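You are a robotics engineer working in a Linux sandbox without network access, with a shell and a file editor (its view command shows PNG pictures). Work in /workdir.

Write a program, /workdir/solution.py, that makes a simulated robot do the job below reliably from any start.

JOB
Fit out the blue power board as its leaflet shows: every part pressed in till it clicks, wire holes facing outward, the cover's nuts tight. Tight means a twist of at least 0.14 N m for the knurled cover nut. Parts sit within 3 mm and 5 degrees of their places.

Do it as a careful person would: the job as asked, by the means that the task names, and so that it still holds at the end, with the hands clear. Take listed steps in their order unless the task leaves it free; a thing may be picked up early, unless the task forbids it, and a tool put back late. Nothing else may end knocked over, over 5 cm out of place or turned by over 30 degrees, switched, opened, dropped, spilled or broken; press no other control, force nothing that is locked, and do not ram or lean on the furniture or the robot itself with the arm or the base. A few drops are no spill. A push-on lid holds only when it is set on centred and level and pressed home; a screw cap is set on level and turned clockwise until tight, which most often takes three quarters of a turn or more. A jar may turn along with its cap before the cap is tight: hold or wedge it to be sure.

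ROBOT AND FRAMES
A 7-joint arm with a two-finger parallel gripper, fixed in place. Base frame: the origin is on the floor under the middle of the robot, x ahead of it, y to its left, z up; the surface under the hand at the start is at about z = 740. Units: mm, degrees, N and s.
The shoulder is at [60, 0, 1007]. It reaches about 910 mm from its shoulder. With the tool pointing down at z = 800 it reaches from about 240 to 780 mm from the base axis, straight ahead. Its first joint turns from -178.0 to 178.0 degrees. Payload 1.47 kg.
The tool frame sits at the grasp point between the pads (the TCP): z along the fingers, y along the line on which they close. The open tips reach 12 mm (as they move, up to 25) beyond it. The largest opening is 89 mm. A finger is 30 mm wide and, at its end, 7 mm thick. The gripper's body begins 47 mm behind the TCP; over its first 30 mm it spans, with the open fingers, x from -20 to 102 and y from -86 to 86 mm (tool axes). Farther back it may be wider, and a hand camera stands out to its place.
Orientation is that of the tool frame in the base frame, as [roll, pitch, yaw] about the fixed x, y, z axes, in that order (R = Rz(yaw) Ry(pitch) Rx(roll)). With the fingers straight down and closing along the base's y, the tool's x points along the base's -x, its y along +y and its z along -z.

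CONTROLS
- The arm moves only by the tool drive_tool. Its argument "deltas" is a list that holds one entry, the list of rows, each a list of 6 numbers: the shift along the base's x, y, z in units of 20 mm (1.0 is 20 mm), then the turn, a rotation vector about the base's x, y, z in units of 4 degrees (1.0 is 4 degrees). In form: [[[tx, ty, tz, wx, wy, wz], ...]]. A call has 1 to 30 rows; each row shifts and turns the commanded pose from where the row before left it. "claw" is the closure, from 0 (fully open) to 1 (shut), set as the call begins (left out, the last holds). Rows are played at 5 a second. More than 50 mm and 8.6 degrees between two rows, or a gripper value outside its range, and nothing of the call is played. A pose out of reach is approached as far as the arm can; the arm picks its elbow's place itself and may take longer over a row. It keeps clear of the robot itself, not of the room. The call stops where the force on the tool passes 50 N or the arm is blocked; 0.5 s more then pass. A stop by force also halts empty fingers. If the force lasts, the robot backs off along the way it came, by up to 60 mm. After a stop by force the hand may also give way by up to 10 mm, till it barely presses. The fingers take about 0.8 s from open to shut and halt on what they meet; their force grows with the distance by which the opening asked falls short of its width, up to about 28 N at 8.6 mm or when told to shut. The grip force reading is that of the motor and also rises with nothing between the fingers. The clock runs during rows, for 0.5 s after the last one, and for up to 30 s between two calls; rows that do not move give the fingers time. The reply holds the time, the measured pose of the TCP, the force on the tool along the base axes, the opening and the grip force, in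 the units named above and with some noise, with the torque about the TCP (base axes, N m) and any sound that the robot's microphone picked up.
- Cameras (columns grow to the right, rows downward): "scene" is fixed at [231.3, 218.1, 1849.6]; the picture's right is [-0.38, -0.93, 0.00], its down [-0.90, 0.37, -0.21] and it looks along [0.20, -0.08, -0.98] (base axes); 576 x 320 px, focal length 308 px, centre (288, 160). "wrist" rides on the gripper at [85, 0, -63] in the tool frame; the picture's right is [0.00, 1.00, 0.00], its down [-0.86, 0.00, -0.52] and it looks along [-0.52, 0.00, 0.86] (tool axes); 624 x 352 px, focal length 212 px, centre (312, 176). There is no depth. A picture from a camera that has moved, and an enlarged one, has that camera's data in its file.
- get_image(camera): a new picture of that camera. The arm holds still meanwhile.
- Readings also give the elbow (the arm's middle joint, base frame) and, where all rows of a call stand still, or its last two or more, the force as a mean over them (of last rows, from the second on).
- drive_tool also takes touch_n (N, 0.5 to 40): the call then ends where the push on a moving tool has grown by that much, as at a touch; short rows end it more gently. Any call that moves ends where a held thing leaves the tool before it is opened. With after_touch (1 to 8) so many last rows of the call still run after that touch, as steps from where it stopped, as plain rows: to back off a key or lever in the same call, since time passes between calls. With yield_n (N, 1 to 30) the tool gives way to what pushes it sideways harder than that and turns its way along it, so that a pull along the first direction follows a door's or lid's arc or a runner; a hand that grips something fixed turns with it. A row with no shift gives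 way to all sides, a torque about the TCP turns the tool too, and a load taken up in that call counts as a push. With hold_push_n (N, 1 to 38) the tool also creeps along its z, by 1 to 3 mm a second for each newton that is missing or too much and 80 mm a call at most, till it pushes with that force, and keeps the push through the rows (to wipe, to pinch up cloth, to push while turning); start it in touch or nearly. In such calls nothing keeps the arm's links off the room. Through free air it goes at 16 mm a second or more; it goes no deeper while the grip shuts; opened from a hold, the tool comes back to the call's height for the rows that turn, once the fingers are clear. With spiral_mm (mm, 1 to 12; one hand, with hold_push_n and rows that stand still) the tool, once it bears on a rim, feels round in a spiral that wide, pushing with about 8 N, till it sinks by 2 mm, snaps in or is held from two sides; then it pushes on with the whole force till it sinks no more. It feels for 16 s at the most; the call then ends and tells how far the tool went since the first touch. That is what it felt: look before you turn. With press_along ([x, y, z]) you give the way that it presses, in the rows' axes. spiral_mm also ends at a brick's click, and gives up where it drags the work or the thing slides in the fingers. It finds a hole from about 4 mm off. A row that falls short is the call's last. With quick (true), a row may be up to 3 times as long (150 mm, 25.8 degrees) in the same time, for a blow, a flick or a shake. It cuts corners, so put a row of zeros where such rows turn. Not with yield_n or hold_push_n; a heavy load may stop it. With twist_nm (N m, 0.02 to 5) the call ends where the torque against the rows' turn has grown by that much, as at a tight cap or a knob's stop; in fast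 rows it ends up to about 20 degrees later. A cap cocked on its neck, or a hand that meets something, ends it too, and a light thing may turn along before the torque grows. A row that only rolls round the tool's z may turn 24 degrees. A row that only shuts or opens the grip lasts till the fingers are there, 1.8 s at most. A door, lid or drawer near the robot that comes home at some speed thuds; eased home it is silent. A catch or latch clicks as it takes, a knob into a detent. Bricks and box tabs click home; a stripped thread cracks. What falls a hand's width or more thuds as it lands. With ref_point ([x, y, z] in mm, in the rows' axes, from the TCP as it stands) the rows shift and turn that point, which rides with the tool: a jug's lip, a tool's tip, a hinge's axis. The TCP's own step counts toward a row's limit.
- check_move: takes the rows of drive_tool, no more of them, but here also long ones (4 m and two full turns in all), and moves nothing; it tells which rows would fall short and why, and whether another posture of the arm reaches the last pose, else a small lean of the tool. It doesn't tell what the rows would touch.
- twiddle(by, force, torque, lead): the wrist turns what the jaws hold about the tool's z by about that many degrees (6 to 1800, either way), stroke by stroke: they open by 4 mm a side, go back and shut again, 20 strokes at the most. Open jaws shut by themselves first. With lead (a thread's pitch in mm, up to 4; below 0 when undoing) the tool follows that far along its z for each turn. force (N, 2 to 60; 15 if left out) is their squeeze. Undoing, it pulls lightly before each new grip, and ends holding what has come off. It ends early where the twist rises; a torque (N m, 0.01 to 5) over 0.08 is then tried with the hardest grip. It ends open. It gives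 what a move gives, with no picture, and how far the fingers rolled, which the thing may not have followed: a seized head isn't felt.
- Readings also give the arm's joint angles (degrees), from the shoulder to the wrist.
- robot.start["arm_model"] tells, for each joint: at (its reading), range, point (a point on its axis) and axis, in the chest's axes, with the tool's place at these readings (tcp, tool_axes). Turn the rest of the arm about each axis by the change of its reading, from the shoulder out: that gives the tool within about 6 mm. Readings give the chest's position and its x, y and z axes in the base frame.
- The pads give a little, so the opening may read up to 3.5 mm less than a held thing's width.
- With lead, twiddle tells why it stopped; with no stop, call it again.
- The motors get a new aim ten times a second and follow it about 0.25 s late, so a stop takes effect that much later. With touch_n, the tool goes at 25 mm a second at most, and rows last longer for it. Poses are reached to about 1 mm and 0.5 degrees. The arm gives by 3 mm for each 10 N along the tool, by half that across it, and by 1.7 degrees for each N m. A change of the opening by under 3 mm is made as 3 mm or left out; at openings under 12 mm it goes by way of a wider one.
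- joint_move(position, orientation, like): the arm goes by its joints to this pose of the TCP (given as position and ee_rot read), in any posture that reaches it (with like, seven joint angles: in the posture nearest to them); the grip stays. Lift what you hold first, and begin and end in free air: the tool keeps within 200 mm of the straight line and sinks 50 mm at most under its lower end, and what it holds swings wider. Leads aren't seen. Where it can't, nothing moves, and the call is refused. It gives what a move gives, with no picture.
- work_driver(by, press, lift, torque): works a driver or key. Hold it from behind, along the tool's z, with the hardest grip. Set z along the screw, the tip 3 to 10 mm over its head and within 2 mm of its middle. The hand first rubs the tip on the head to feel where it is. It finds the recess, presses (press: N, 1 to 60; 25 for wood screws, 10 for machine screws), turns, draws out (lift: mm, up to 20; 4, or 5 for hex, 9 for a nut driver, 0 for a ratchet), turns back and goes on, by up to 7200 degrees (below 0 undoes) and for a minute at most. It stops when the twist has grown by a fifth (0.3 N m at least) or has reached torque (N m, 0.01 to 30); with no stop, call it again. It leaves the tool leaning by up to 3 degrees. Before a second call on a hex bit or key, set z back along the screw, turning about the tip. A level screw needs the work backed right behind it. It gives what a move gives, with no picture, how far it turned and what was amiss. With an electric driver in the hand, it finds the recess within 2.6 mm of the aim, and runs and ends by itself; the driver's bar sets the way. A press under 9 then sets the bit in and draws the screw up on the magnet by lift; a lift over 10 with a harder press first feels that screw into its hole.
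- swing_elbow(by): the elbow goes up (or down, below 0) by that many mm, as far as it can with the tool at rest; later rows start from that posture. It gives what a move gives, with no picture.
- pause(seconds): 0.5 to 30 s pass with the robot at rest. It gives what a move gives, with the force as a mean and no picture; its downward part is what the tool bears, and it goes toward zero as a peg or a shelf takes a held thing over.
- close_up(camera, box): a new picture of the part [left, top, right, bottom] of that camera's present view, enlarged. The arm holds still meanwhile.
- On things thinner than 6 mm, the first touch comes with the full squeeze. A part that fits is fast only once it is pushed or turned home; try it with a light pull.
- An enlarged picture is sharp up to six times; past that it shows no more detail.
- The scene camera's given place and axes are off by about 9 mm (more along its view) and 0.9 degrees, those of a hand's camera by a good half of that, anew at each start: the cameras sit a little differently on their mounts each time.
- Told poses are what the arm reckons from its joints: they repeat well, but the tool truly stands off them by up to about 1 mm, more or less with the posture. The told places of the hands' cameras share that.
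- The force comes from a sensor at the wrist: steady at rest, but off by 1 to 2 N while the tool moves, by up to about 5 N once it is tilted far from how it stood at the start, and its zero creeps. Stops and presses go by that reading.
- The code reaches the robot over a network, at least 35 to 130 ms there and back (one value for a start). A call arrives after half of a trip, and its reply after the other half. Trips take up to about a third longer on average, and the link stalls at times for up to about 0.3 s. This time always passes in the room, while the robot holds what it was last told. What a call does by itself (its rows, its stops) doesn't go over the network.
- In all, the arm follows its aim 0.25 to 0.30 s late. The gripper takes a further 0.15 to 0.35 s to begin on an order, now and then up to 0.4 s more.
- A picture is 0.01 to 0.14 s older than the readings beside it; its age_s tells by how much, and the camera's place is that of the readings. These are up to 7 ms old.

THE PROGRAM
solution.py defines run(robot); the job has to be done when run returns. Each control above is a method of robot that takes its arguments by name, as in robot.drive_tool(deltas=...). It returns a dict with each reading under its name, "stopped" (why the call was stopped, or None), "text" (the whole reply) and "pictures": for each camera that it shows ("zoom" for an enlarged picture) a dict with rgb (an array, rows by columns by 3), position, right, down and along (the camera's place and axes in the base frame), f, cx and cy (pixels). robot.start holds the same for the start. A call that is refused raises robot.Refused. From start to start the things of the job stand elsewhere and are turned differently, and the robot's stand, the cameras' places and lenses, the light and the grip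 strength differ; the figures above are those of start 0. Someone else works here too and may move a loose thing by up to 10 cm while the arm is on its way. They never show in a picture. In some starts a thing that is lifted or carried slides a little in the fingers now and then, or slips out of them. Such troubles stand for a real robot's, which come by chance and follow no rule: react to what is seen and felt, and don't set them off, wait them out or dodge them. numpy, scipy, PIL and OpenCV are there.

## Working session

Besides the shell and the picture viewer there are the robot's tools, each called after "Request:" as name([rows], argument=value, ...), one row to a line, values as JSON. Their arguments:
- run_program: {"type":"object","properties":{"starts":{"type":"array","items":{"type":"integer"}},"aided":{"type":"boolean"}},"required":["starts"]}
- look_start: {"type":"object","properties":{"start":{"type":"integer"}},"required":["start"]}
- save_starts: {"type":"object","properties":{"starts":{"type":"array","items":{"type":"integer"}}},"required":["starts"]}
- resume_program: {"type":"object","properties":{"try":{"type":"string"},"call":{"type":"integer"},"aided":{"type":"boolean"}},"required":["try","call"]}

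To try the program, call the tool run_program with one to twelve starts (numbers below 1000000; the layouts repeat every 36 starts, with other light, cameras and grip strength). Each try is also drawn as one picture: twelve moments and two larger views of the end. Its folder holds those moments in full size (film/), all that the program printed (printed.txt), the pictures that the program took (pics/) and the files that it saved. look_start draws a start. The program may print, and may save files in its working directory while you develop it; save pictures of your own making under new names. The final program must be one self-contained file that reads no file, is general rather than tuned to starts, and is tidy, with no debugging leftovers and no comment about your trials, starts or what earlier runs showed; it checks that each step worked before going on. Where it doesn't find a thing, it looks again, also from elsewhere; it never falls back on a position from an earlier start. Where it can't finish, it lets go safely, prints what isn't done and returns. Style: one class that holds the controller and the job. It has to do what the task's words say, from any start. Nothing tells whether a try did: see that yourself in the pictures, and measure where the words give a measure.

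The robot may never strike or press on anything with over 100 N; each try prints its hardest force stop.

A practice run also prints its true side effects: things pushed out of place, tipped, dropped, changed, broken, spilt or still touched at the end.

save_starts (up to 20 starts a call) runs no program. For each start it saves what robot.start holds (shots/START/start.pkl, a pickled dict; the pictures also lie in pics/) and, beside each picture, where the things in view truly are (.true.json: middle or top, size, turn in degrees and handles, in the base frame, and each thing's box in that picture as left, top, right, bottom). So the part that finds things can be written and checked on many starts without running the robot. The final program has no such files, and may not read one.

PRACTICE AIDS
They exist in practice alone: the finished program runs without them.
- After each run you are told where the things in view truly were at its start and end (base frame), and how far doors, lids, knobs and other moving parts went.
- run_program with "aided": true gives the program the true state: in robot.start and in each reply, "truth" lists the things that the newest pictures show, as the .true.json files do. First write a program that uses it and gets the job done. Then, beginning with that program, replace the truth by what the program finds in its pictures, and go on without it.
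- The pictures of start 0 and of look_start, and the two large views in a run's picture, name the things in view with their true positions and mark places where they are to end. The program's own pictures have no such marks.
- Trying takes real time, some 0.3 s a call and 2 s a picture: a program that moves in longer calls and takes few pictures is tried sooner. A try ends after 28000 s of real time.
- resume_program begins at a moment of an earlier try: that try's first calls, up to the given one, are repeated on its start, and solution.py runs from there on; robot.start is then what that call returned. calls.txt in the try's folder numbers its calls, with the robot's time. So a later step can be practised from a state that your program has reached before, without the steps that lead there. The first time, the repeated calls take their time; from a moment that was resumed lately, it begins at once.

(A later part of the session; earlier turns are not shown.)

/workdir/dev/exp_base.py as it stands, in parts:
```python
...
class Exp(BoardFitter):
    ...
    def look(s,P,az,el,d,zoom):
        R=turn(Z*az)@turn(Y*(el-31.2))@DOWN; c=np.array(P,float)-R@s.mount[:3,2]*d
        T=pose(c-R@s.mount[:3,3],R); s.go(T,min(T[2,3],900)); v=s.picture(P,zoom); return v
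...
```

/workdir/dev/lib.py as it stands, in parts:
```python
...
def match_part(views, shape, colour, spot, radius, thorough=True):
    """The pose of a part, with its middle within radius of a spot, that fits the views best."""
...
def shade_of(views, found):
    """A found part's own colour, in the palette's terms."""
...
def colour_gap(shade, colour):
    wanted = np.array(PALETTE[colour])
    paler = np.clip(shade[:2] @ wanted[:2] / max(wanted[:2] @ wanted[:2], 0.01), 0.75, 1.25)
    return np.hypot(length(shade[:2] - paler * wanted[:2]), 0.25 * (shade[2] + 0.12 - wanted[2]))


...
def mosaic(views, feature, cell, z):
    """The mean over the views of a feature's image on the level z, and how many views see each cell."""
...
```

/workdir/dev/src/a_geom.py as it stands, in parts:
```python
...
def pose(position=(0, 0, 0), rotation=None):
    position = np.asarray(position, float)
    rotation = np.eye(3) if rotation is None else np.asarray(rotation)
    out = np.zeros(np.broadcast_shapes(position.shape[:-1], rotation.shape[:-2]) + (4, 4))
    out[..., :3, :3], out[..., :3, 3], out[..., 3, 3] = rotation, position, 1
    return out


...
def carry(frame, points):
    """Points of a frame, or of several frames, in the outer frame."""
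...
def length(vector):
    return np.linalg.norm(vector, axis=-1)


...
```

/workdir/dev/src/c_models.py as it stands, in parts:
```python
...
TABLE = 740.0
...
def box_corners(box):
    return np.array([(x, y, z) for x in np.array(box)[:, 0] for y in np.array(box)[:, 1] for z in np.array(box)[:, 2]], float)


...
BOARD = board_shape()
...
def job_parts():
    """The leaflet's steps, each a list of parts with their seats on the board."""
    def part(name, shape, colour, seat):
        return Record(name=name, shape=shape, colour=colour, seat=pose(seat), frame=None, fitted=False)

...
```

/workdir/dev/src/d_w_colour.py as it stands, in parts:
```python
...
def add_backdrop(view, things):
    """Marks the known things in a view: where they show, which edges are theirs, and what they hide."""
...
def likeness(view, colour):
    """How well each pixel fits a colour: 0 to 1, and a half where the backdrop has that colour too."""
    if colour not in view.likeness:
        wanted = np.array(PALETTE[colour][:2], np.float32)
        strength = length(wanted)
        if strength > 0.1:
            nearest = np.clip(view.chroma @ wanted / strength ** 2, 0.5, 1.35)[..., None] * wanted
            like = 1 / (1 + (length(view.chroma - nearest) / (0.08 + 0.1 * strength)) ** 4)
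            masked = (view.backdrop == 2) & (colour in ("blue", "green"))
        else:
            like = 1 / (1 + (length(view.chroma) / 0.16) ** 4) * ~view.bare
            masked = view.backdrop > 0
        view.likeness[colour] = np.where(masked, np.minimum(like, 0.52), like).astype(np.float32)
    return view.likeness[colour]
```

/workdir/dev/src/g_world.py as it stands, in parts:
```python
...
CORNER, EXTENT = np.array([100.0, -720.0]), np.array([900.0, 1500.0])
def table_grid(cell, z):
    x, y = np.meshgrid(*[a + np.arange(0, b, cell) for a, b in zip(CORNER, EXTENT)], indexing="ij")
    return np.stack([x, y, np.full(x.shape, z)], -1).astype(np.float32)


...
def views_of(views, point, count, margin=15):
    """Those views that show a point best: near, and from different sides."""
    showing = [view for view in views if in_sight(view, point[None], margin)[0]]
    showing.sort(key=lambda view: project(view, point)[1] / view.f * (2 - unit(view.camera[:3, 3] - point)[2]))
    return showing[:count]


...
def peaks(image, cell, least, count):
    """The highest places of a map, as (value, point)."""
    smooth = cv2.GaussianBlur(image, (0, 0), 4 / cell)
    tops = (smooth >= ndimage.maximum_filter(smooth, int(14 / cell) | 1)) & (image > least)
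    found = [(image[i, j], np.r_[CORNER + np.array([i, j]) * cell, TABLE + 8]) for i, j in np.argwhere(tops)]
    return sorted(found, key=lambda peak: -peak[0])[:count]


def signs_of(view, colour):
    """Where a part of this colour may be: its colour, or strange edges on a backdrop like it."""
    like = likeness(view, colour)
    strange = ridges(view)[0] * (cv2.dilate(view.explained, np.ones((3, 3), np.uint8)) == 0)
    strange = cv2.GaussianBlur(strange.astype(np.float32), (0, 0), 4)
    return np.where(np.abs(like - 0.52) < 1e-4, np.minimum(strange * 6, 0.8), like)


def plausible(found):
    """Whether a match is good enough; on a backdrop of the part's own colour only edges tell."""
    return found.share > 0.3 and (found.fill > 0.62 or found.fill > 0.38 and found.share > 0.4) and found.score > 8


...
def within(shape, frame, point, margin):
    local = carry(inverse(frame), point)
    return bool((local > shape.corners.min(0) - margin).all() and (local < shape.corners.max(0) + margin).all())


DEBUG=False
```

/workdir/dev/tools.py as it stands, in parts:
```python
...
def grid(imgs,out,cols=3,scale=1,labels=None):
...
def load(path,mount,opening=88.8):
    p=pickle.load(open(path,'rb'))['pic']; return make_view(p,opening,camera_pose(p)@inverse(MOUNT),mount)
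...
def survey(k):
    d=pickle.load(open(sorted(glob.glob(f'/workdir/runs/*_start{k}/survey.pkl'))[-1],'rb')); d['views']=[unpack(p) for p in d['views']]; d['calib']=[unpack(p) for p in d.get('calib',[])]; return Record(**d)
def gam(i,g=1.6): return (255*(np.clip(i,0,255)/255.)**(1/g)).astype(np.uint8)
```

```bash
cd /workdir; cat dev/src/f_arm.py dev/src/g_world.py dev/src/m_control.py
```

```text
# ---------------------------------------------------------------- the arm's kinematics

DOWN = np.diag([1.0, -1.0, -1.0])


def hand_down(yaw):
    """The fingers straight down, with the camera toward that bearing."""
    return turn(Z * yaw) @ DOWN


def bearing_of(point):
    return np.degrees(np.arctan2(point[..., 1], point[..., 0]))


def wrapped(angle):
    return (angle + 180) % 360 - 180


def arm_record(start):
    model = start["arm_model"]
    chest = pose(start["chest position"], np.array(start["chest axes"], float).T)
    return Record(at=np.array(model["at"]), limits=np.array(model["range"]), points=carry(chest, model["point"]),
                  axes=unit(np.array(model["axis"]) @ chest[:3, :3].T),
                  tool=chest @ pose(model["tcp"], Rotation.from_matrix(np.array(model["tool_axes"]).T).as_matrix()))


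def forward(arm, joints):
    """For rows of joint angles: the tool's poses, and each joint's point and axis."""
    frame, points, axes = np.tile(np.eye(4), (len(joints), 1, 1)), [], []
    for k in range(7):
        points.append(carry(frame, arm.points[k]))
        axes.append(frame[:, :3, :3] @ arm.axes[k])
        rotation = turn((joints[:, k, None] - arm.at[k]) * arm.axes[k])
        frame = frame @ pose(arm.points[k] - rotation @ arm.points[k], rotation)
    return frame @ arm.tool, np.stack(points, 1), np.stack(axes, 1)


def postures(arm, tools):
    """Joint angles with the elbow up for these tool poses, and which of them the arm takes with ease."""
    wrist = tools[:, :3, 3] - 247 * tools[:, :3, 2]
    bearing = bearing_of(wrist)
    local = np.swapaxes(turn(Z * bearing[:, None]), 1, 2) @ tools[:, :3, :3]
    joints = np.tile([0.0, 0, 0, 125, 0, 55, 0], (len(tools), 1))
    joints[:, 0] = bearing
    joints[:, 6] = -np.degrees(np.arctan2(local[:, 1, 0] + local[:, 0, 1], local[:, 0, 0] - local[:, 1, 1]))
    freedom = np.array([1, 1, 0.02, 1, 0.6, 1, 1])
    for step in range(30):
        frame, points, axes = forward(arm, joints)
        twist = np.radians(turn_vector(tools[:, :3, :3] @ np.swapaxes(frame[:, :3, :3], 1, 2)))
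        error = np.c_[tools[:, :3, 3] - frame[:, :3, 3], 200 * twist]
        if step == 29 or length(error).max() < 0.2:
            break
        rows = np.concatenate([np.cross(axes, frame[:, None, :3, 3] - points), 200 * axes], 2) * freedom[:, None]
        square = np.swapaxes(rows, 1, 2) @ rows + np.eye(6) * 150
        change = np.degrees(rows @ np.linalg.solve(square, error[..., None]))[..., 0] * freedom
        joints += change * np.minimum(1, 25 / (np.abs(change).max(1, keepdims=True) + 1e-9))
        joints[:, 3] = np.maximum(joints[:, 3], 30)
    joints[:, 6] = wrapped(joints[:, 6])
    room = np.minimum(joints - arm.limits[:, 0], arm.limits[:, 1] - joints).min(1)
    return joints, (length(error) < 1.5) & (room > 5) & (np.abs(joints[:, 4]) < 110)


def bent_to(arm, joints, position):
    """The posture with the same wrist that has the TCP at this position."""
    joints = joints.copy()
    for _ in range(12):
        frame, points, axes = forward(arm, joints[None])
        rows = np.cross(axes[0], frame[0, :3, 3] - points[0])[[0, 1, 3]]
        change = np.linalg.solve(rows @ rows.T + np.eye(3) * 900, rows @ (position - frame[0, :3, 3]))
        joints[[0, 1, 3]] += np.clip(np.degrees(change), -15, 15)
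        joints = np.clip(joints, arm.limits[:, 0] + 2, arm.limits[:, 1] - 2)
    return joints


def joint_route(arm, first, last, depth=3):
    """Postures that lead to the last one, so that the TCP keeps near an even arc round the base."""
    a, middle, b = forward(arm, np.array([first, (first + last) / 2, last]))[0][:, :3, 3]
    wanted = (a + b) / 2
    wanted[:2] *= (length(a[:2]) + length(b[:2])) / 2 / length(wanted[:2])
    if depth == 0 or length(middle - wanted) < 35 and middle[2] > wanted[2] - 12 and np.abs(last - first)[0] < 70:
        return [last]
    via = bent_to(arm, (first + last) / 2, wanted)
    return joint_route(arm, first, via, depth - 1) + joint_route(arm, via, last, depth - 1)


def viewing_pose(mount, eye, point, yaw):
    """The tool's pose, with its camera side toward that bearing, that has the camera look at a point."""
    back = (eye - point) @ turn(Z * yaw)
    rotation = turn(Z * yaw) @ turn(Y * np.clip(np.degrees(np.arctan2(back[0], back[2])) - 26, -42, 45)) @ DOWN
    return pose(eye - rotation @ mount[:3, 3], rotation)


def survey_stations():
    """Camera places and the points that they look at, to and fro over the table."""
    rings = [(340, 440, (-50, -25, 0, 25, 50)), (490, 500, (46, 23, 0, -23, -46)),
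             (630, 560, (-45, -27, -9, 9, 27, 45)), (780, 600, (36, 18, 0, -18, -36))]
    for reach, stand, bearings in rings:
        for bearing in bearings:
            way = turn(Z * bearing)[:, 0]
            eye = way * stand + Z * (TABLE + 335)
            eye[1] = np.clip(eye[1], -350, 350)
            yield eye, way * reach + Z * TABLE, bearing


# ---------------------------------------------------------------- the table seen from above

CORNER, EXTENT = np.array([100.0, -720.0]), np.array([900.0, 1500.0])


def table_grid(cell, z):
    x, y = np.meshgrid(*[a + np.arange(0, b, cell) for a, b in zip(CORNER, EXTENT)], indexing="ij")
    return np.stack([x, y, np.full(x.shape, z)], -1).astype(np.float32)


def mosaic(views, feature, cell, z):
    """The mean over the views of a feature's image on the level z, and how many views see each cell."""
    grid, total, count = table_grid(cell, z), None, 0
    for view in views:
        pixels, depth = project(view, grid)
        seen = (depth > 20) & ((pixels > 2) & (pixels < view.size - 3)).all(-1) & (sample(open_mask(view).astype(np.uint8), pixels) > 0)
        rows, columns = np.flatnonzero(seen.any(1)), np.flatnonzero(seen.any(0))
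        image = np.atleast_3d(feature(view).astype(np.float32))
        total = np.zeros(grid.shape[:2] + image.shape[2:], np.float32) if total is None else total
        if seen.any():
            window = np.s_[rows[0]:rows[-1] + 1, columns[0]:columns[-1] + 1]
            values = [sample(image[..., k], pixels[window]) for k in range(image.shape[2])]
            total[window] += np.dstack(values) * seen[window][..., None]
        count = count + seen
    return total / np.maximum(count, 1).astype(np.float32)[..., None], count


def rectangles(image, cell, size, count):
    """The best places for a rectangle that is higher in this map than what lies around it."""
    side = int(length(image.shape)) | 1
    best, found = np.full(image.shape, -9, np.float32), []
    yaws = np.zeros(image.shape)
    inner = np.round(np.array(size) / cell / 2).astype(int) * 2 - 1
    outer = inner + 2 * int(round(9 / cell)) + 2
    for yaw in range(0, 180, 2):
        spin = turn(Z * -yaw)[:2, :2]
        warp = np.c_[spin, side // 2 - spin @ image.shape / 2]
        turned = cv2.warpAffine(image.T, warp, (side, side), borderMode=cv2.BORDER_REPLICATE)
        sums = [cv2.boxFilter(turned, -1, (int(a), int(b)), normalize=False) for a, b in (inner, inner + 2, outer)]
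        score = sums[0] / inner.prod() - (sums[2] - sums[1]) / (outer.prod() - (inner + 2).prod())
        score = cv2.warpAffine(score, warp, image.shape, flags=cv2.INTER_LINEAR | cv2.WARP_INVERSE_MAP).T
        yaws[score > best], best = yaw, np.maximum(best, score)
    for _ in range(count):
        i, j = np.unravel_index(np.argmax(best), best.shape)
        found.append((best[i, j], flat_pose(*(CORNER + np.array([i, j]) * cell), TABLE, yaws[i, j])))
        best[max(0, i - int(50 / cell)):i + int(50 / cell), max(0, j - int(50 / cell)):j + int(50 / cell)] = -9
    return found


def views_of(views, point, count, margin=15):
    """Those views that show a point best: near, and from different sides."""
    showing = [view for view in views if in_sight(view, point[None], margin)[0]]
    showing.sort(key=lambda view: project(view, point)[1] / view.f * (2 - unit(view.camera[:3, 3] - point)[2]))
    return showing[:count]


FLAT = (9, 9, 1, 0.5, 0.5, 9)


def fit_fixture(views, shape, frame):
    """Fits the board or a tray, first by its outline: the pose, each view's drift, the share of edges found."""
    frame, _ = fit_shape(views, shape.plate, frame, (8, 6, 4, 3, 2), FLAT)
    frame, drift = fit_shape(views, shape, frame, (1.5, 1.2, 1, 0.7), FLAT, slack=0.7)
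    return frame, drift, edge_support(views, shape, frame, drift)[1]


def find_fixture(views, filled, cell, shape):
    """The pose of the board or of a tray, or None; filled is the map of what isn't bare table."""
    best, least = None, 0.3
    for contrast, guess in rectangles(filled, cell, shape.size, 4):
        near = views_of(views, guess[:3, 3], 4, -30)
        for yaw in (0, 180) * bool(near and contrast > 0.6):
            frame, _, share = fit_fixture(near, shape, guess @ flat_pose(0, 0, 0, yaw))
            if share > least:
                best, least = frame, share
    return best


def find_cover(views):
    """The cover's pose on the table, which looks a little warmer through it, or None."""
    maps, _ = mosaic(views, lambda view: np.dstack([view.tinge @ (1, -1) * view.bare, view.bare]), 3, TABLE + 9)
    clear = cv2.erode((maps[..., 1] > 0.9).astype(np.uint8), np.ones((3, 3), np.uint8))
    contrast, frame = rectangles((maps[..., 0] * clear).astype(np.float32), 3, (194, 36), 1)[0]
    return frame if contrast > 0.03 else None


def carve(views):
    """Heights above the table, in cells of 4 mm, of all that is neither bare table nor a known thing."""
    for view in views:
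        view.clear = cv2.morphologyEx((view.bare | (view.backdrop > 0)).astype(np.uint8), cv2.MORPH_OPEN,
                                      np.ones((5, 5), np.uint8))
    levels = (2, 10, 20, 30, 45, 65, 100, 150, 500)
    heights = solid = None
    for level, above in zip(levels, levels[1:]):
        share, count = mosaic(views, lambda view: view.clear, 4, TABLE + level)
        closed = share[..., 0] * count < 0.5
        if heights is None:
            heights, solid, doubtful = np.zeros(closed.shape, np.float32), closed, share[..., 0] < 0.95
        solid = solid & closed
        heights[solid | closed & doubtful & (count > 0) & (level <= 30)] = above
    grid = table_grid(4, TABLE)
    heights[(grid[..., 0] < 290) & (np.abs(grid[..., 1]) < 450)] = 0
    return heights


def peaks(image, cell, least, count):
    """The highest places of a map, as (value, point)."""
    smooth = cv2.GaussianBlur(image, (0, 0), 4 / cell)
    tops = (smooth >= ndimage.maximum_filter(smooth, int(14 / cell) | 1)) & (image > least)
    found = [(image[i, j], np.r_[CORNER + np.array([i, j]) * cell, TABLE + 8]) for i, j in np.argwhere(tops)]
    return sorted(found, key=lambda peak: -peak[0])[:count]


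def signs_of(view, colour):
    """Where a part of this colour may be: its colour, or strange edges on a backdrop like it."""
    like = likeness(view, colour)
    strange = ridges(view)[0] * (cv2.dilate(view.explained, np.ones((3, 3), np.uint8)) == 0)
    strange = cv2.GaussianBlur(strange.astype(np.float32), (0, 0), 4)
    return np.where(np.abs(like - 0.52) < 1e-4, np.minimum(strange * 6, 0.8), like)


def plausible(found):
    """Whether a match is good enough; on a backdrop of the part's own colour only edges tell."""
    return found.share > 0.3 and (found.fill > 0.62 or found.fill > 0.38 and found.share > 0.4) and found.score > 8


def take_stock(views, missing, known, shunned):
    """Looks for the missing parts, away from the known ones, and gives each that it finds its pose.
    Shunned is a map, in cells of 2 mm, of where not to look."""
    colours = sorted({part.colour for part in missing})
    maps, _ = mosaic(views, lambda view: np.dstack([signs_of(view, colour) for colour in colours]), 2, TABLE + 8)
    maps = cv2.GaussianBlur((maps * ~shunned[..., None]).astype(np.float32), (0, 0), 1.6).reshape(maps.shape)
    taken, scores, matches = [(part.shape, part.frame) for part in known], [], []
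    for value, spot in peaks(maps.max(2), 2, 0.33, 25 + 5 * len(missing)):
        near = views_of(views, spot, 4)
        if not near or any(within(shape, frame, spot, 5) for shape, frame in taken):
            continue
        signs = dict(zip(colours, maps[tuple(((spot[:2] - CORNER) / 2).astype(int))]))
        tried = {}
        for part in missing:
            if signs[part.colour] > 0.6 * value and (id(part.shape), part.colour) not in tried:
                tried[id(part.shape), part.colour] = match_part(
                    near, part.shape, part.colour, spot, 4 + part.shape.radius * (0.3 if value > 0.85 else 0.6), False)
        best = max(tried.values(), key=lambda found: found.score)
        best = match_part(near, best.shape, best.colour, carry(best.frame, best.shape.middle), 4)
        tried[id(best.shape), best.colour] = best
        if not plausible(best) or any(within(shape, frame, carry(best.frame, best.shape.middle), 2) for shape, frame in taken):
            if DEBUG: print('   no',spot,round(value,2),best.colour,best.shape.radius.round(),best.score.round(),best.share.round(2),best.fill.round(2))
            continue
        taken.append((best.shape, best.frame))
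        shade = shade_of(near, best)
        row = [tried.get((id(part.shape), part.colour)) for part in missing]
        scores.append([0 if found is None or found.score < 0.6 * best.score else
                       found.score * np.exp(-(colour_gap(shade, found.colour) / 0.3) ** 2) for found in row])
        matches.append(row)
        if DEBUG: print('   yes',spot,round(value,2),best.colour,best.shape.radius.round(),best.score.round(),best.share.round(2),best.fill.round(2),shade,[int(x) for x in scores[-1] if x])
    for i, j in zip(*linear_sum_assignment(np.reshape(scores, (-1, len(missing))), maximize=True)):
        if scores[i][j] > 5:
            missing[j].frame = matches[i][j].frame


def within(shape, frame, point, margin):
    local = carry(inverse(frame), point)
    return bool((local > shape.corners.min(0) - margin).all() and (local < shape.corners.max(0) + margin).all())


DEBUG=False
class Trouble(Exception):
    """A step didn't work out; it may be tried again."""


class BoardFitter:
    """The controller and the job."""

    def __init__(self, robot):
        self.robot = robot
        self.arm = arm_record(robot.start)
        self.note(robot.start)
        self.lens = robot.start["pictures"]["wrist"]
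        self.told = inverse(self.tool) @ camera_pose(self.lens)
        self.mount = self.told

    # ------------------------------------------------------------ moving

    def note(self, reply):
        self.reply = reply
        self.tool = pose(reply["position"], Rotation.from_euler("xyz", reply["ee_rot"], degrees=True).as_matrix())
        self.joints = np.array(reply["joint angles"], float)
        self.opening = float(reply["grip_width"])
        self.force = np.array(reply.get("mean force", reply["wrist_force"]), float)
        return reply

    def play(self, rows, **options):
        """Plays rows given in mm and degrees."""
        rows = np.array(rows, float).reshape(-1, 6) / (20, 20, 20, 4, 4, 4)
        return self.note(self.robot.drive_tool(deltas=[rows.tolist()], **options))

    def line(self, target, pace=30.0, rest=0, **options):
        """Goes straight to a pose, by pace mm a row at most; tells whether it got through."""
        way = np.r_[target[:3, 3] - self.tool[:3, 3], turn_vector(target[:3, :3] @ self.tool[:3, :3].T)]
        count = int(max(1, np.ceil(length(way[:3]) / pace), np.ceil(length(way[3:]) / 7)))
        rows = [way / count] * count + [np.zeros(6)] * rest
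        for first in range(0, len(rows), 30):
            if self.play(rows[first:first + 30], **options)["stopped"]:
                return False
        return True

    def shift(self, way, pace=30.0, **options):
        return self.line(shifted(self.tool, way), pace, **options)

    def settle(self, target, within=0.35, tries=4):
        """Makes up for what the arm falls short of a pose close by."""
        for _ in range(tries):
            off, turned = gap(self.tool, target)
            if off < within and turned < 0.5:
                break
            self.line(target, 10)

    def grip(self, opening, rows=5):
        self.play(np.zeros((rows, 6)), claw=float(np.clip(1 - opening / 88.8, 0, 1)))

    def swing(self, target, joints):
        """Goes to a pose by the joints; where that is refused, along the same curve in rows."""
        angles = Rotation.from_matrix(target[:3, :3]).as_euler("xyz", degrees=True)
        try:
            self.note(self.robot.joint_move(position=target[:3, 3].tolist(), orientation=angles.tolist(),
                                            like=joints.tolist()))
        except self.robot.Refused:
            curve = forward(self.arm, np.linspace(self.joints, joints, int(np.abs(joints - self.joints).max() / 2) + 3))[0]
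            curve[0], curve[-1] = self.tool, target
            rows = np.c_[np.diff(curve[:, :3, 3], axis=0),
                         turn_vector(curve[1:, :3, :3] @ np.swapaxes(curve[:-1, :3, :3], 1, 2))]
            for first in range(0, len(rows), 30):
                if self.play(rows[first:first + 30])["stopped"]:
                    break
            print('SWING fallback',self.reply['stopped'],gap(self.tool,target))

    # ------------------------------------------------------------ seeing

    def picture(self, point=None, zoom=1.0):
        """A view of the hand camera, enlarged about a point."""
        if zoom <= 1:
            picture = self.robot.get_image(camera="wrist")["pictures"]["wrist"]
        else:
            size = np.array(self.lens["rgb"].shape[1::-1])
            local = carry(inverse(self.tool @ self.mount), point)
            middle = local[:2] / local[2] * self.lens["f"] + (self.lens["cx"], self.lens["cy"])
            span = np.round(size / zoom)
            corner = np.clip(np.round(middle - span / 2), 0, size - span)
            box = [int(value) for value in (*corner, *(corner + span))]
            picture = self.robot.close_up(camera="wrist", box=box)["pictures"]["zoom"]
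        self.lastpic=picture
        return make_view(picture, self.opening, self.tool, self.mount)
```

```bash
cd /workdir; cat dev/t.py dev/tools.py dev/exp1.py dev/exp_base.py dev/build.py
```

```text
from tools import *
import lib; lib.DEBUG=sys.argv[1]=='v'
NM={'finned converter module':'module','round alarm buzzer':'buzzer'}
I=[]
for k in map(int,sys.argv[2:]):
    d=survey(k); cast=colour_cast(d.views); [add_colours(v,cast) for v in d.views]; t=time.time()
    M=mosaic(d.views,lambda v:~v.bare,4,746)[0][...,0]; F=[(sh,find_fixture(d.views,M,4,sh)) for sh in(BOARD,SMALL_TRAY,RELAY_TRAY)]
    [add_backdrop(v,F) for v in d.views]; H=carve(d.views)
    lab,n=ndimage.label(cv2.morphologyEx((H>0).astype(np.uint8),cv2.MORPH_OPEN,np.ones((3,3),np.uint8))); big=(np.bincount(lab.ravel())*16>6000)[lab]&(lab>0)
    sh=cv2.resize(big.astype(np.uint8),None,fx=2,fy=2,interpolation=cv2.INTER_NEAREST)
    cv2.fillConvexPoly(sh,((carry(F[0][1],box_corners(BOARD.boxes[0]))[[0,2,6,4],:2]-CORNER)/2)[:,::-1].astype(np.int32),1); sh=cv2.dilate(sh,np.ones((3,3),np.uint8))>0
    parts=[p for st in job_parts() for p in st if p.colour]; t1=time.time()-t; take_stock(d.views,parts,[],sh)
    T={NM.get(th['name'],th['name'].replace(' blade','').replace('six','6').replace('two','2').replace('four','4')):np.array(th['centre']) for th in d.truth}
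    print(k,round(t1),round(time.time()-t),'missing',[p.name for p in parts if p.frame is None],'off',[(p.name,(carry(p.frame,p.shape.middle)-T[p.name]).round().tolist()) for p in parts if p.frame is not None and p.name in T and length(carry(p.frame,p.shape.middle)-T[p.name])>6],flush=True)
    [add_backdrop(v,F+[(p.shape,p.frame) for p in parts if p.frame is not None]) for v in d.views]; H=carve(d.views)
    pickle.dump(dict(F=[f for _,f in F],parts={p.name:p.frame for p in parts},H=H,cover=find_cover(d.views)),open(f'/workdir/dev/w{k}.pkl','wb'))
    im=cv2.resize(cv2.applyColorMap((np.sqrt(H/150).clip(0,1)*255).astype(np.uint8),cv2.COLORMAP_TURBO)[::-1,::-1,::-1],None,fx=2,fy=2,interpolation=0).copy()
    for p in parts:
        if p.frame is not None: c=(EXTENT-(p.frame[:2,3]-CORNER))/2; cv2.putText(im,p.name[:2]+p.name.split()[-1][0],(int(c[1])-10,int(c[0])+4),0,.35,(255,255,255))
    I.append(im)
grid(I,'/workdir/pics/a.png',2)
import sys,pickle,glob,os,time; sys.path.insert(0,'/workdir/dev')
from lib import *
np.set_printoptions(suppress=True,precision=2,linewidth=170)
def draw(view,shape,frame,img=None,color=(255,0,255),up=1,gain=1.6,hand=True):
    if img is None:
        img=(255*(view.rgb/255.)**(1/gain)).astype(np.uint8); img=cv2.resize(img,None,fx=up,fy=up,interpolation=cv2.INTER_CUBIC)
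    idx,p,c=seen_edges(shape,carry(inverse(frame),view.camera[:3,3])); P=carry(frame,p); g=in_sight(view,P,hand=hand)
    T=shape.tangent[idx]@frame[:3,:3].T*shape.span[idx,None]*.22
    for a,b in zip(project(view,(P-T)[g])[0],project(view,(P+T)[g])[0]):
        cv2.line(img,tuple((((a+.5)*up-.5)*16).astype(int).tolist()),tuple((((b+.5)*up-.5)*16).astype(int).tolist()),color,1,cv2.LINE_AA,4)
    return img
def grid(imgs,out,cols=3,scale=1,labels=None):
    h=max(i.shape[0] for i in imgs); w=max(i.shape[1] for i in imgs)
    M=np.zeros((h*((len(imgs)+cols-1)//cols),w*cols,3),np.uint8)
    for k,i in enumerate(imgs):
        i=np.ascontiguousarray(i)
        if labels: cv2.putText(i,str(labels[k]),(3,14),cv2.FONT_HERSHEY_SIMPLEX,.45,(255,255,0),1,cv2.LINE_AA)
        M[k//cols*h:k//cols*h+i.shape[0],k%cols*w:k%cols*w+i.shape[1]]=i
    if scale!=1: M=cv2.resize(M,None,fx=scale,fy=scale,interpolation=cv2.INTER_AREA)
    cv2.imwrite(out,M[...,::-1])
def fitdims(groups,builder,P,free,reaches=(3,2,1.5,1,.7,.5,.4,.4),mount=None,fitmount=False,slack=.5,spread=(9,9,9,9,9,9),hand=True):
    """groups: list of dict(views,frame,arg); P dict of params (updated)"""
    for reach in reaches:
        nv=sum(len(g['views']) for g in groups); n0=len(free)+6; n=n0+6*len(groups)+3*nv
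        H=np.zeros((n,n)); b=np.zeros(n); k=n0+6*len(groups); tot=[]
        H[np.arange(len(free)),np.arange(len(free))]+=1/1.**2
        H[len(free):n0,len(free):n0]+=np.eye(6)*(.01 if fitmount else 1e9)
        for gi,g in enumerate(groups):
            sh=builder(P,*g.get('arg',())); g.setdefault('drift',np.zeros((len(g['views']),3))); g.setdefault('f0',g['frame'])
            D=[]
            for f in free:
                s2=builder({**P,f:P[f]+1e-4},*g.get('arg',())); D.append((s2.points+unit(s2.n1+s2.n2)*s2.fillet[:,None]-sh.points-unit(sh.n1+sh.n2)*sh.fillet[:,None])/1e-4 if len(s2.points)==len(sh.points) else 0*sh.points)
            D=np.array(D).reshape(len(free),len(sh.points),3)
            o=n0+6*gi; pr=1/np.square(np.array(g.get('spread',spread),float)); H[o:o+6,o:o+6]+=np.diag(pr)
            b[o:o+6]-=pr*np.r_[g['frame'][:3,3]-g['f0'][:3,3],turn_vector(g['frame'][:3,:3]@g['f0'][:3,:3].T)]
            for vi,v in enumerate(g['views']):
                if mount is not None: v.camera=v.tool@mount
                fd=find_edges(v,sh,shifted(g['frame'],g['drift'][vi]),reach,hand=hand)
                J=np.zeros((len(fd.index),n)); J[:,:len(free)]=np.einsum('fnk,nk->nf',D[:,fd.index],fd.across@g['frame'][:3,:3])
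                J[:,len(free):n0]=-levers(fd,v.camera[:3,3])@np.kron(np.eye(2),v.tool[:3,:3])
                J[:,o:o+6]=levers(fd,g['frame'][:3,3]); J[:,k:k+3]=fd.across
                w=edge_weights(fd,sh,reach); H+=(J.T*w)@J; b+=(J.T*w)@fd.offset
                sl=g.get('slack',slack); H[k:k+3,k:k+3]+=np.eye(3)/sl**2; b[k:k+3]-=g['drift'][vi]/sl**2; k+=3; tot+=list(fd.offset[fd.strength>.3])
        x=np.linalg.solve(H,b); k=n0+6*len(groups)
        for i,f in enumerate(free): P[f]+=x[i]
        if mount is not None: mount=moved(mount,x[len(free):n0])
        for gi,g in enumerate(groups):
            g['frame']=moved(g['frame'],x[n0+6*gi:n0+6*gi+6]); m=len(g['views']); g['drift']+=x[k:k+3*m].reshape(-1,3); k+=3*m
    print('med res',np.median(np.abs(tot)).round(3),{f:round(float(P[f]),2) for f in free})
    return mount
MOUNT = pose((85.49, 0, -63.24), np.c_[Y, (-0.8556, 0, -0.5177), (-0.5177, 0, 0.8556)])
def load(path,mount,opening=88.8):
    p=pickle.load(open(path,'rb'))['pic']; return make_view(p,opening,camera_pose(p)@inverse(MOUNT),mount)
def unpack(p):
    v=make_view(dict(rgb=cv2.imdecode(p['png'],1),f=p['f'],cx=p['centre'][0]+.5,cy=p['centre'][1]+.5),p['opening'],p['tool'],inverse(p['tool'])@p['camera']); return v
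def survey(k):
    d=pickle.load(open(sorted(glob.glob(f'/workdir/runs/*_start{k}/survey.pkl'))[-1],'rb')); d['views']=[unpack(p) for p in d['views']]; d['calib']=[unpack(p) for p in d.get('calib',[])]; return Record(**d)
def gam(i,g=1.6): return (255*(np.clip(i,0,255)/255.)**(1/g)).astype(np.uint8)

def pack(v): return dict(png=cv2.imencode('.png',v.rgb)[1],tool=v.tool,camera=v.camera,f=v.f,centre=v.centre,opening=v.opening)
def run(robot):
    s=Exp(robot); C=[]
    s.save=lambda n,v,*a:C.append(pack(v))
    s.calib(); V=[]
    for eye,point,yaw in survey_stations():
        s.go(viewing_pose(s.mount,eye,point,yaw)); V.append(pack(s.picture(point,2)))
    pickle.dump(dict(views=V,calib=C,mount=s.mount,told=s.told,truth=robot.start['truth']),open('survey.pkl','wb'))
import pickle,time
np.set_printoptions(suppress=True,precision=2,linewidth=170)
def draw(view,shape,frame,img=None,color=(255,0,255),gain=1.6):
    if img is None: img=(255*(view.rgb/255.)**(1/gain)).astype(np.uint8)
    idx,p,c=seen_edges(shape,carry(inverse(frame),view.camera[:3,3])); P=carry(frame,p); g=in_sight(view,P)
    T=shape.tangent[idx]@frame[:3,:3].T*shape.span[idx,None]*.22
    for a,b in zip(project(view,(P-T)[g])[0],project(view,(P+T)[g])[0]):
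        cv2.line(img,tuple((a*16).astype(int).tolist()),tuple((b*16).astype(int).tolist()),color,1,cv2.LINE_AA,4)
    return img
class Exp(BoardFitter):
    n=0
    def go(s,T,z=900):
        if s.tool[2,3]<z-1: s.shift(Z*(z-s.tool[2,3]))
        H=T.copy(); H[2,3]=max(z,T[2,3]); q,ok=postures(s.arm,H[None])
        if not ok[0]: print('ik?',q)
        r=joint_route(s.arm,s.joints,q[0])
        for k,j in enumerate(r):
            try: s.swing(H if k==len(r)-1 else forward(s.arm,j[None])[0][0],j)
            except s.robot.Refused as e: print('refused',e,s.joints,j); raise
            if s.reply['stopped']: s.say('STOP')
        if T[2,3]<z: s.line(T)
    def say(s,t):
        r=s.reply; snd=[l for l in r['text'].split('\n') if not l.split(':')[0] in('clock','position','ee_rot','wrist_force','ft_torque','grip_width','gripper_force','joint angles','elbow','chest position','chest axes','mean force') and 'joints allow' not in l]
        print(t,r['clock'],s.tool[:3,3],'F',s.force,'w',s.opening,r['gripper_force'],'|',r['stopped'],[l[:230] for l in snd if not l.startswith('truth')],flush=True)
    def save(s,name,v,*draws):
        img=None
        for sh,f in draws: img=draw(v,sh,f,img)
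        if img is None: img=v.rgb
        s.n+=1; cv2.imwrite(f'x{s.n:02d}_{name}.png',img[...,::-1])
        pickle.dump(dict(rgb=v.rgb,tool=v.tool,camera=v.camera,f=v.f,centre=v.centre,opening=v.opening),open(f'x{s.n:02d}_{name}.pkl','wb'))
    def calib(s):
        s.go(pose((520,0,900),DOWN)); V=[]
        for w in(88.8,50,16):
            s.grip(w,7); V.append(s.picture(carry(s.tool,Z*10),2.2 if w>60 else 3.5))
        s.mount,q=fit_mount(V,s.told); print('mount',s.mount[:3,3],turn_vector(s.mount[:3,:3]@s.told[:3,:3].T),q,'told',s.told[:3,3])
        for v in V: s.save('fing',v,(finger_shape(v.opening),v.tool))
        s.grip(88.8)
    def look(s,P,az,el,d,zoom):
        R=turn(Z*az)@turn(Y*(el-31.2))@DOWN; c=np.array(P,float)-R@s.mount[:3,2]*d
        T=pose(c-R@s.mount[:3,3],R); s.go(T,min(T[2,3],900)); v=s.picture(P,zoom); return v
    def find(s,shape,c,ups=(X,-X,Y,-Y,Z,-Z),az=None,rots=None):
        c=np.array(c,float); b=bearing_of(c) if az is None else az
        V=[s.look(c,b+a,e,d,5) for a,e,d in((-70,40,190),(0,10,200),(70,40,190))]
        R=rest_rotations(ups,8) if rots is None else rots; pl=grid_places(c,3,[c[2]]); pat=[]
        for v in V:
            maps,cut,mid,zoom,half=edge_maps(v,c,45,.75); pat.append((v,np.array(maps+[0*maps[0]]).ravel(),mid,zoom,half))
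        tot,low=coarse_poses(pat,shape,R,pl,0); out=[]
        for sc,f in best_poses(tot,shape,R,pl,12):
            f,dr=fit_shape(V,shape,f); out.append((edge_support(V,shape,f,dr),f,dr))
        out.sort(key=lambda a:-a[0][0]); _,f,dr=out[0]
        print('find',np.round([o[0] for o in out[:3]],2).tolist(),carry(f,shape.middle),'low',carry(f,shape.corners)[:,2].min(),'up',f[2,:3],'yaw',yaw_of(f),dr.T)
        s.save('find',V[0],(shape,shifted(f,dr[0]))); return f
    def find_board(s,guess):
        V=[s.look(guess[:3,3],a,e,240,1.9) for a,e in((-80,30),(0,10),(80,30))]
        f,dr=fit_shape(V,BOARD,guess,reaches=(4,3,2,1.5,1,.7,.5),spread=(9,9,9,1,1,9)); print('board',f[:3,3],yaw_of(f),f[2,:3],dr.T,edge_support(V,BOARD,f,dr))
        s.save('board',V[1],(BOARD,shifted(f,dr[1]))); s.board=f; return f
    def probe(s,name,x,y,z,R=DOWN):
        t=tip_of(s.opening); s.go(pose((x,y,z+t+6),R),z+t+50)
        s.shift(-Z*10,1.5,touch_n=2.5); a=s.tool[2,3]-t,s.force[2]; s.play(np.zeros((3,6))); b=s.tool[2,3]-t,s.force[2]
        s.shift(-Z*1.5,1,rest=3); c=s.tool[2,3]-t,s.force[2]; s.shift(Z*8,rest=3)
        print('probe',name,z,np.round([a,b,c],2).tolist(),s.force)
    def cmp(s,tag=''):
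        D=inverse(s.tool)@camera_pose(s.lastpic)@inverse(s.told); print('cmp',tag,s.reply['position'],s.reply['ee_rot'],D[:3,3],turn_vector(D[:3,:3]),s.lastpic['position'],s.lastpic['along'])
    def down_grasp(s,P,xaxis,zc,w):
        # tool x along xaxis (world), vertical, tips at part height zc
        c=carry(P,(0,0,zc)); return pose(c+Z*tip_of(w),hand_down(bearing_of(np.array(xaxis))))
    def roll_grasp(s,P,up,tilt,za,hc,w):
        up=np.array(up,float); t=np.radians(tilt); z=-up*np.cos(t)-Z*np.sin(t); x=up*np.sin(t)-Z*np.cos(t); R=np.c_[x,np.cross(z,x),z]
        return P@pose(up*hc+Z*za-R@(-15.7,0,tip_of(w)),R)
    def take(s,T,w,shape,P,extra=12):
        s.grip(w+extra); s.go(shifted(T,Z*12),T[2,3]+70); s.settle(shifted(T,Z*12)); s.line(T,4,touch_n=4); s.say('down'); s.grip(0,9); s.say('shut')
        H=inverse(s.tool)@P; s.shift(Z*50); s.say('lift'); return s.inhand(shape,H)
    def inhand(s,shape,H):
        v=s.picture(carry(s.tool@H,shape.middle),4); f,_=fit_shape([v],shape,s.tool@H,reaches=(3,2,1.5,1,.7,.5,.4),spread=(2,1,2,3,8,3),axes=s.tool[:3,:3])
        H2=inverse(s.tool)@f; print('inhand',H2[:3,3]-H[:3,3],turn_vector(H2[:3,:3]@H[:3,:3].T),edge_support([v],shape,f)); s.save('hand',v,(shape,f)); return H2
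    def insert(s,shape,H,seat,sym=0,off=(0,0),maxf=32):
        S=s.board@flat_pose(*seat,sym); T=shifted(S,Z*(shape.pins+8))@inverse(H)
        s.go(T,T[2,3]+70); s.settle(T); v=s.picture(S[:3,3]+Z*10,3)
        f,_=fit_shape([v],shape,s.tool@H,reaches=(1.5,1,.7,.5,.4),spread=(1,.5,1,2,4,2),axes=s.tool[:3,:3]); v.screens=[(f,shape.boxes)]
        B,_=fit_shape([v],BOARD,s.board,reaches=(2,1.5,1,.7,.5,.4),spread=(3,3,.3,.2,.2,2)); v.screens=[]
        print('hover',(inverse(s.tool)@f)[:3,3]-H[:3,3],'board',carry(B,seat)-carry(s.board,seat),yaw_of(B)-yaw_of(s.board)); s.save('hover',v,(shape,f),(BOARD,B))
        H=inverse(s.tool)@f; S=B@flat_pose(seat[0]+off[0],seat[1]+off[1],seat[2],sym); T=shifted(S,Z*(shape.pins+3))@inverse(H); s.line(T,3); s.settle(T,.25)
        s.shift(-Z*5,2,touch_n=2); e=inverse(S)@s.tool@H; print('   touch',e[:3,3]-Z*shape.pins,s.force)
        snap=s.push(lambda:(inverse(S)@s.tool@H)[:3,3],maxf)
        w=s.opening; s.grip(w+7); s.say('open'); s.shift(Z*25); v=s.picture(S[:3,3]+Z*10,4)
        f,_=fit_shape([v],shape,S,reaches=(2,1.5,1,.7,.5,.4),spread=(.3,.3,5,2,2,2)); print('seated',(inverse(S)@f)[:3,3],edge_support([v],shape,f)); s.save('seated',v,(shape,f))
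        s.grip(0,8); top=shape.body[1,2]; T=pose(carry(S,(0,0,top+8+tip_of(0))),s.tool[:3,:3]); s.line(T,10); s.settle(T); s.shift(-Z*10,2,touch_n=2)
        s.push(lambda:(inverse(S)@s.tool)[:3,3]-Z*(top+tip_of(0)),36,3)
        s.shift(Z*50)
    def push(s,where,maxf,step=1.6):
        p0=s.tool[:3,3].copy(); sent=np.zeros(3); log=[]; snap=False
        for k in range(22):
            f=s.force; d=np.r_[f[:2]*.2*(f[2]>2),-step]; s.play([np.r_[d,0,0,0],np.zeros(6),np.zeros(6)]); sent+=d; e=where(); snd=s.extra()
            log.append(f'{e[2]:.1f}:{s.force[2]:.0f}'+(str(snd) if snd else '')); snap|=bool(snd)
            if s.force[2]>maxf or e[2]<-1.5 or snap: break
        print('   push',' '.join(log),'end',e,s.force); s.play([np.r_[(s.tool[:3,3]-p0-sent)*.9,0,0,0],np.zeros(6),np.zeros(6)]); print('   relax',s.force); return snap
    def extra(s):
        return [l[:200] for l in s.reply['text'].split('\n') if l and not l.split(':')[0] in('clock','position','ee_rot','wrist_force','ft_torque','grip_width','gripper_force','joint angles','elbow','chest position','chest axes','mean force') and 'joints allow' not in l and not l.startswith('truth')]
    def roll(s,shape,c,za,hc,w_of,place=None,tilt=60,drop=0.0):
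        P=s.find(shape,c); up=np.round(P[2,:3]); half=abs(up)@shape.body[1]; a=np.cross(up,Z); w=abs(a)@(shape.body[1]-shape.body[0])
        T=s.roll_grasp(P,up,tilt,za,-half+hc,w); q,ok=postures(s.arm,np.array([T,shifted(T,Z*70)])); print('roll ik',q[0],ok)
        if not ok.all(): return None
        s.grip(w+12); s.go(shifted(T,Z*15),T[2,3]+70); s.settle(shifted(T,Z*15)); s.line(T,3,touch_n=3); s.say('down'); print('  at',(inverse(T)@s.tool)[:3,3]); s.grip(0,9); s.say('shut')
        H=inverse(s.tool)@P; s.shift(Z*60); s.say('lift'); H=s.inhand(shape,H)
        if place is None:
            best=None
            for yaw in range(0,360,15):
                S=flat_pose(c[0],c[1],740+shape.pins,yaw); T=S@inverse(H); q,ok=postures(s.arm,T[None]); cost=np.abs(q[0]-s.joints).max()
                if ok[0] and (best is None or cost<best[0]): best=cost,S
            S=best[1]
        else:
            S=min(place,key=lambda S:np.abs(postures(s.arm,(S@inverse(H))[None])[0][0]-s.joints).max())
        T=shifted(S,Z*15)@inverse(H); print('low hand',carry(S@inverse(H),hand_points(round(w)))[:,2].min())
        s.go(T,T[2,3]+60); s.say('there'); H=s.inhand(shape,H); T=shifted(S,Z*6)@inverse(H); s.settle(T)
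        s.shift(-Z*(8-drop),1.5,touch_n=1.5); s.say('set'); print('   pose',(inverse(S)@s.tool@H)[:3,3],turn_vector((inverse(S)@s.tool@H)[:3,:3]))
        s.grip(w+12); s.shift(Z*50); s.grip(88.8); return S
import glob,sys
src=''.join(open(f).read() for f in sorted(glob.glob('/workdir/dev/src/*.py')))
open('/workdir/dev/lib.py','w').write(src)
extra=''.join(open(f).read() for f in sys.argv[1:] if f!='final')
if len(sys.argv)>1: open('/workdir/solution.py','w').write(src+extra)
```

```bash
cd /workdir; ls shots | head -50 | tr '\n' ' '; python3 - <<'E'
import json,glob,numpy as np,collections
P=collections.defaultdict(list)
for f in sorted(glob.glob('shots/*/pics/*scene*.true.json')):
    d=json.load(open(f))
    T=d if isinstance(d,list) else d.get('things',d)
    for t in T:
        c=t.get('centre') or t.get('top') or t.get('middle')
        if c: P[t['name']].append(c)
for n,v in P.items():
    v=np.array(v); print(n,len(v),v.min(0).round(),v.max(0).round(),np.hypot(v[:,0],v[:,1]).min().round(),np.hypot(v[:,0],v[:,1]).max().round())
E
```

```text
0 1 10 11 12 13 14 15 16 17 18 19 2 20 21 22 23 24 25 26 27 28 29 3 30 31 32 33 34 35 4 5 6 7 8 9 blue power board 36 [ 371. -127.  765.] [612. 193. 765.] 374.0 632.0
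clear fuse cover 36 [ 373. -123.  747.] [768. 224. 747.] 375.0 769.0
black relay 36 [ 304. -162.  754.] [739. 490. 765.] 350.0 852.0
grey relay 36 [335.  28. 754.] [792. 494. 765.] 383.0 908.0
yellow relay 36 [363.  64. 754.] [776. 514. 760.] 429.0 852.0
teal relay 35 [290.  68. 754.] [778. 510. 764.] 375.0 810.0
purple blade fuse 36 [ 290. -356.  742.] [810. 278. 748.] 301.0 830.0
orange blade fuse 35 [ 274. -479.  742.] [812. 199. 758.] 348.0 843.0
brown blade fuse 35 [ 307. -447.  742.] [828. 231. 749.] 350.0 830.0
red blade fuse 36 [ 318. -420.  742.] [793. 183. 756.] 375.0 844.0
blue blade fuse 35 [ 348. -377.  742.] [800.  76. 748.] 352.0 820.0
yellow blade fuse 36 [ 313. -457.  742.] [766. 138. 758.] 328.0 819.0
finned converter module 36 [319.  15. 754.] [832. 545. 761.] 375.0 894.0
round alarm buzzer 36 [ 330. -140.  751.] [761. 559. 756.] 347.0 852.0
six pole terminal 36 [ 281. -370.  747.] [818. 192. 755.] 310.0 857.0
two pole terminal 36 [ 314. -365.  747.] [844. 289. 753.] 386.0 877.0
four pole terminal 3 [ 496. -259.  747.] [746. -21. 753.] 529.0 753.0
three pole terminal 1 [ 754. -203.  747.] [ 754. -203.  747.] 781.0 781.0
```

```bash
cd /workdir/dev; cat > mo.py <<'E'
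from tools import *
I=[]
for k in map(int,sys.argv[1:]):
    d=survey(k); M,c=mosaic(d.views,lambda v:v.soft,1.5,746); I.append(gam(M[::-1,::-1][40:-50,130:-160],1.3))
grid(I,'/workdir/pics/a.png',2)
E
python3 build.py; python3 mo.py 14 3
```

```text
(no output)
```

View /workdir/pics/a.png

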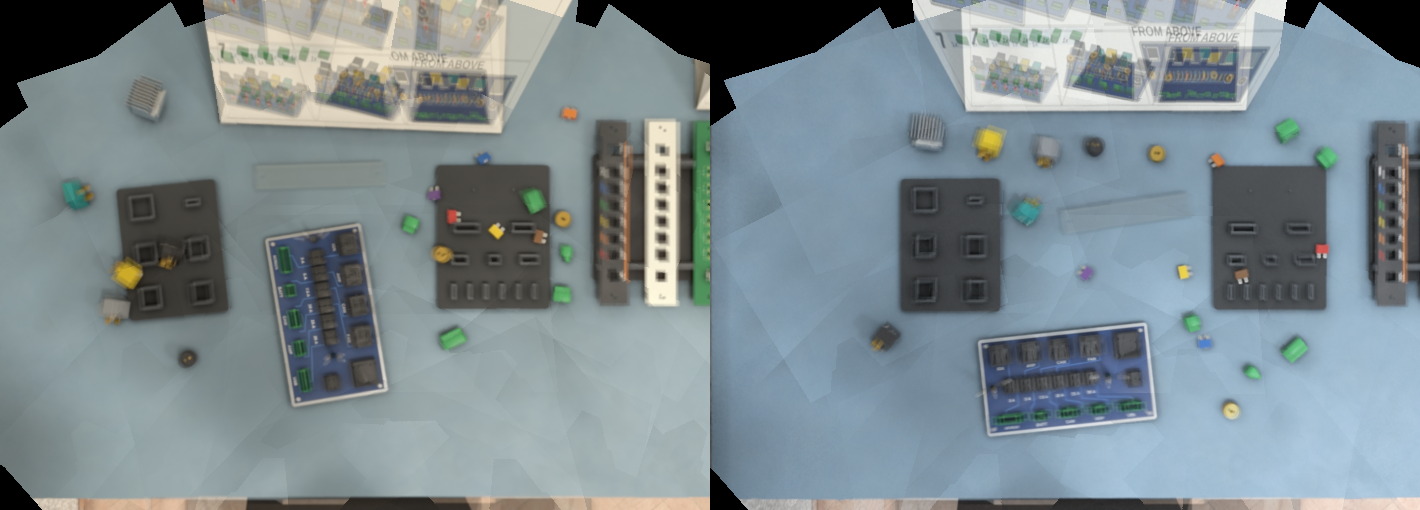

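```bash
cd /workdir/dev; python3 - <<'E'
import re
s=open('src/g_world.py').read()
s=s.replace('''    grid = table_grid(4, TABLE)
    heights[(grid[..., 0] < 290) & (np.abs(grid[..., 1]) < 450)] = 0
    return heights
''','''    return heights


def bulky(heights):
    """Where a map of heights shows something far larger than any part."""
    labels, _ = ndimage.label(ndimage.binary_opening(heights > 0, np.ones((3, 3))))
    return (np.bincount(labels.ravel()) * 16 > 6000)[labels] & (labels > 0)
''')
a=s.index('def plausible'); b=s.index('def within')
s=s[:a]+'''def plausible(found):
    """Whether a match is good enough; on a backdrop of the part's own colour only edges tell."""
    shy = found.colour in ("black", "grey", "blue", "green")
    return found.share > 0.28 and found.score > 8 and (found.fill > 0.62 or shy and found.fill > 0.38 and found.share > 0.38)


def take_stock(views, missing, known, shunned, least):
    """Looks for the missing parts where their signs pass least, away from the known ones, and gives
    each that it finds its pose. Shunned is a map, in cells of 4 mm, of where not to look."""
    colours = sorted({part.colour for part in missing})
    maps, _ = mosaic(views, lambda view: np.dstack([signs_of(view, colour) for colour in colours]), 2, TABLE + 8)
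    maps *= ~np.kron(shunned, np.ones((2, 2), bool))[..., None]
    maps = cv2.GaussianBlur(maps, (0, 0), 1.6).reshape(maps.shape)
    taken, scores, matches = [(part.shape, part.frame) for part in known], [], []
    for value, spot in peaks(maps.max(2), 2, least, 10 + 3 * len(missing)):
        near = views_of(views, spot, 4)
        signs = dict(zip(colours, maps[tuple(((spot[:2] - CORNER) / 2).astype(int))]))
        kinds = {(id(part.shape), part.colour): part for part in missing if signs[part.colour] > 0.6 * value
                 and all(length(spot - place)[...] > 15 for place in part.refuted)}
        if not near or not kinds or any(within(shape, frame, spot, 5) for shape, frame in taken):
            continue
        tried = {kind: match_part(near, part.shape, part.colour, spot,
                                  4 + part.shape.radius * (0.3 if value > 0.85 else 0.6), False) for kind, part in kinds.items()}
        best = max(tried.values(), key=lambda found: found.score)
        if best.fill > 0.3:
            best = max(best, match_part(near, best.shape, best.colour, carry(best.frame, best.shape.middle), 4), key=lambda found: found.score)
        tried[id(best.shape), best.colour] = best
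        if not plausible(best) or any(within(shape, frame, carry(best.frame, best.shape.middle), 2) for shape, frame in taken):
            if DEBUG: print('   no',spot,round(value,2),best.colour,best.shape.radius.round(),best.score.round(),best.share.round(2),best.fill.round(2))
            continue
        taken.append((best.shape, best.frame))
        shade = shade_of(near, best)
        row = [tried.get((id(part.shape), part.colour)) for part in missing]
        scores.append([0 if found is None or found.score < 0.6 * best.score else
                       found.score * np.exp(-(colour_gap(shade, found.colour) / 0.3) ** 2) for found in row])
        matches.append(row)
        if DEBUG: print('   yes',spot,round(value,2),best.colour,best.shape.radius.round(),best.score.round(),best.share.round(2),best.fill.round(2),shade,[int(x) for x in scores[-1] if x])
    for i, j in zip(*linear_sum_assignment(np.reshape(scores, (-1, len(missing))), maximize=True)):
        if scores[i][j] > 5:
            missing[j].frame = matches[i][j].frame


'''+s[b:]
s=s.replace("length(spot - place)[...] > 15","length(spot[:2] - place[:2]) > 15")
open('src/g_world.py','w').write(s)
s=open('src/d_w_colour.py').read()
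s=s.replace('''/ (0.08 + 0.1 * strength)) ** 4)
''','''/ (0.08 + 0.1 * strength)) ** 4)
            like *= np.clip(length(view.tinge) / 0.12 - 0.8, 0, 1)
''')
open('src/d_w_colour.py','w').write(s)
s=open('src/c_models.py').read()
s=s.replace("frame=None, fitted=False)","frame=None, fitted=False, refuted=[])")
open('src/c_models.py','w').write(s)
s=open('t.py').read()
a=s.index("    lab,n="); b=s.index("    T={")
s=s[:a]+'''    sh=bulky(H).astype(np.uint8)
    cv2.fillConvexPoly(sh,((carry(F[0][1],box_corners(BOARD.boxes[0]))[[0,2,6,4],:2]-CORNER)/4)[:,::-1].round().astype(np.int32),1); sh=sh>0
    parts=[p for st in job_parts() for p in st if p.colour]; t1=time.time()-t
    for least in (.85,.33):
        miss=[p for p in parts if p.frame is None]; kn=[p for p in parts if p.frame is not None]
        if miss:
            if least<.5: print('  second',[p.name for p in miss]); [add_backdrop(v,F+[(p.shape,p.frame) for p in kn]) for v in d.views]
            take_stock(d.views,miss,kn,sh,least)
'''+s[b:]
s=s.replace("grid(I,'/workdir/pics/a.png',2)","grid(I,f'/workdir/pics/h{sys.argv[2]}.png',3)")
open('t.py','w').write(s)
E
python3 build.py; export OMP_NUM_THREADS=1 OPENBLAS_NUM_THREADS=1; (python3 t.py q 14 0 3 4 5 11 > o1.txt 2>&1 &  python3 t.py q 12 20 24 27 28 31 > o2.txt 2>&1; wait); cat o1.txt o2.txt
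```

```text
  second ['blue fuse', 'black relay', 'buzzer']
14 5 50 missing ['buzzer'] off [('yellow fuse', [-4.0, 5.0, 1.0])]
  second ['red fuse', 'yellow fuse']
0 4 33 missing ['red fuse'] off []
  second ['purple fuse', 'orange fuse', 'right nut']
3 4 37 missing ['purple fuse'] off [('red fuse', [6.0, -0.0, -4.0])]
  second ['black relay', 'buzzer']
4 4 39 missing [] off [('module', [-6.0, 1.0, 4.0])]
  second ['orange fuse', 'right nut']
5 4 36 missing ['orange fuse'] off [('yellow relay', [9.0, 7.0, -2.0])]
  second ['orange fuse', 'right nut', 'buzzer']
11 4 44 missing ['orange fuse'] off []
  second ['red fuse', 'yellow fuse', 'black relay']
12 5 45 missing ['red fuse', 'yellow fuse'] off []
  second ['black relay', 'buzzer']
20 4 48 missing ['buzzer'] off []
  second ['blue fuse', 'yellow fuse', 'buzzer']
24 5 43 missing ['blue fuse'] off [('grey relay', [7.0, 10.0, -0.0])]
  second ['right nut']
27 5 39 missing [] off []
  second ['grey relay']
28 4 45 missing [] off []
  second ['orange fuse', 'left nut', 'right nut', 'buzzer']
31 4 44 missing ['right nut'] off []
```

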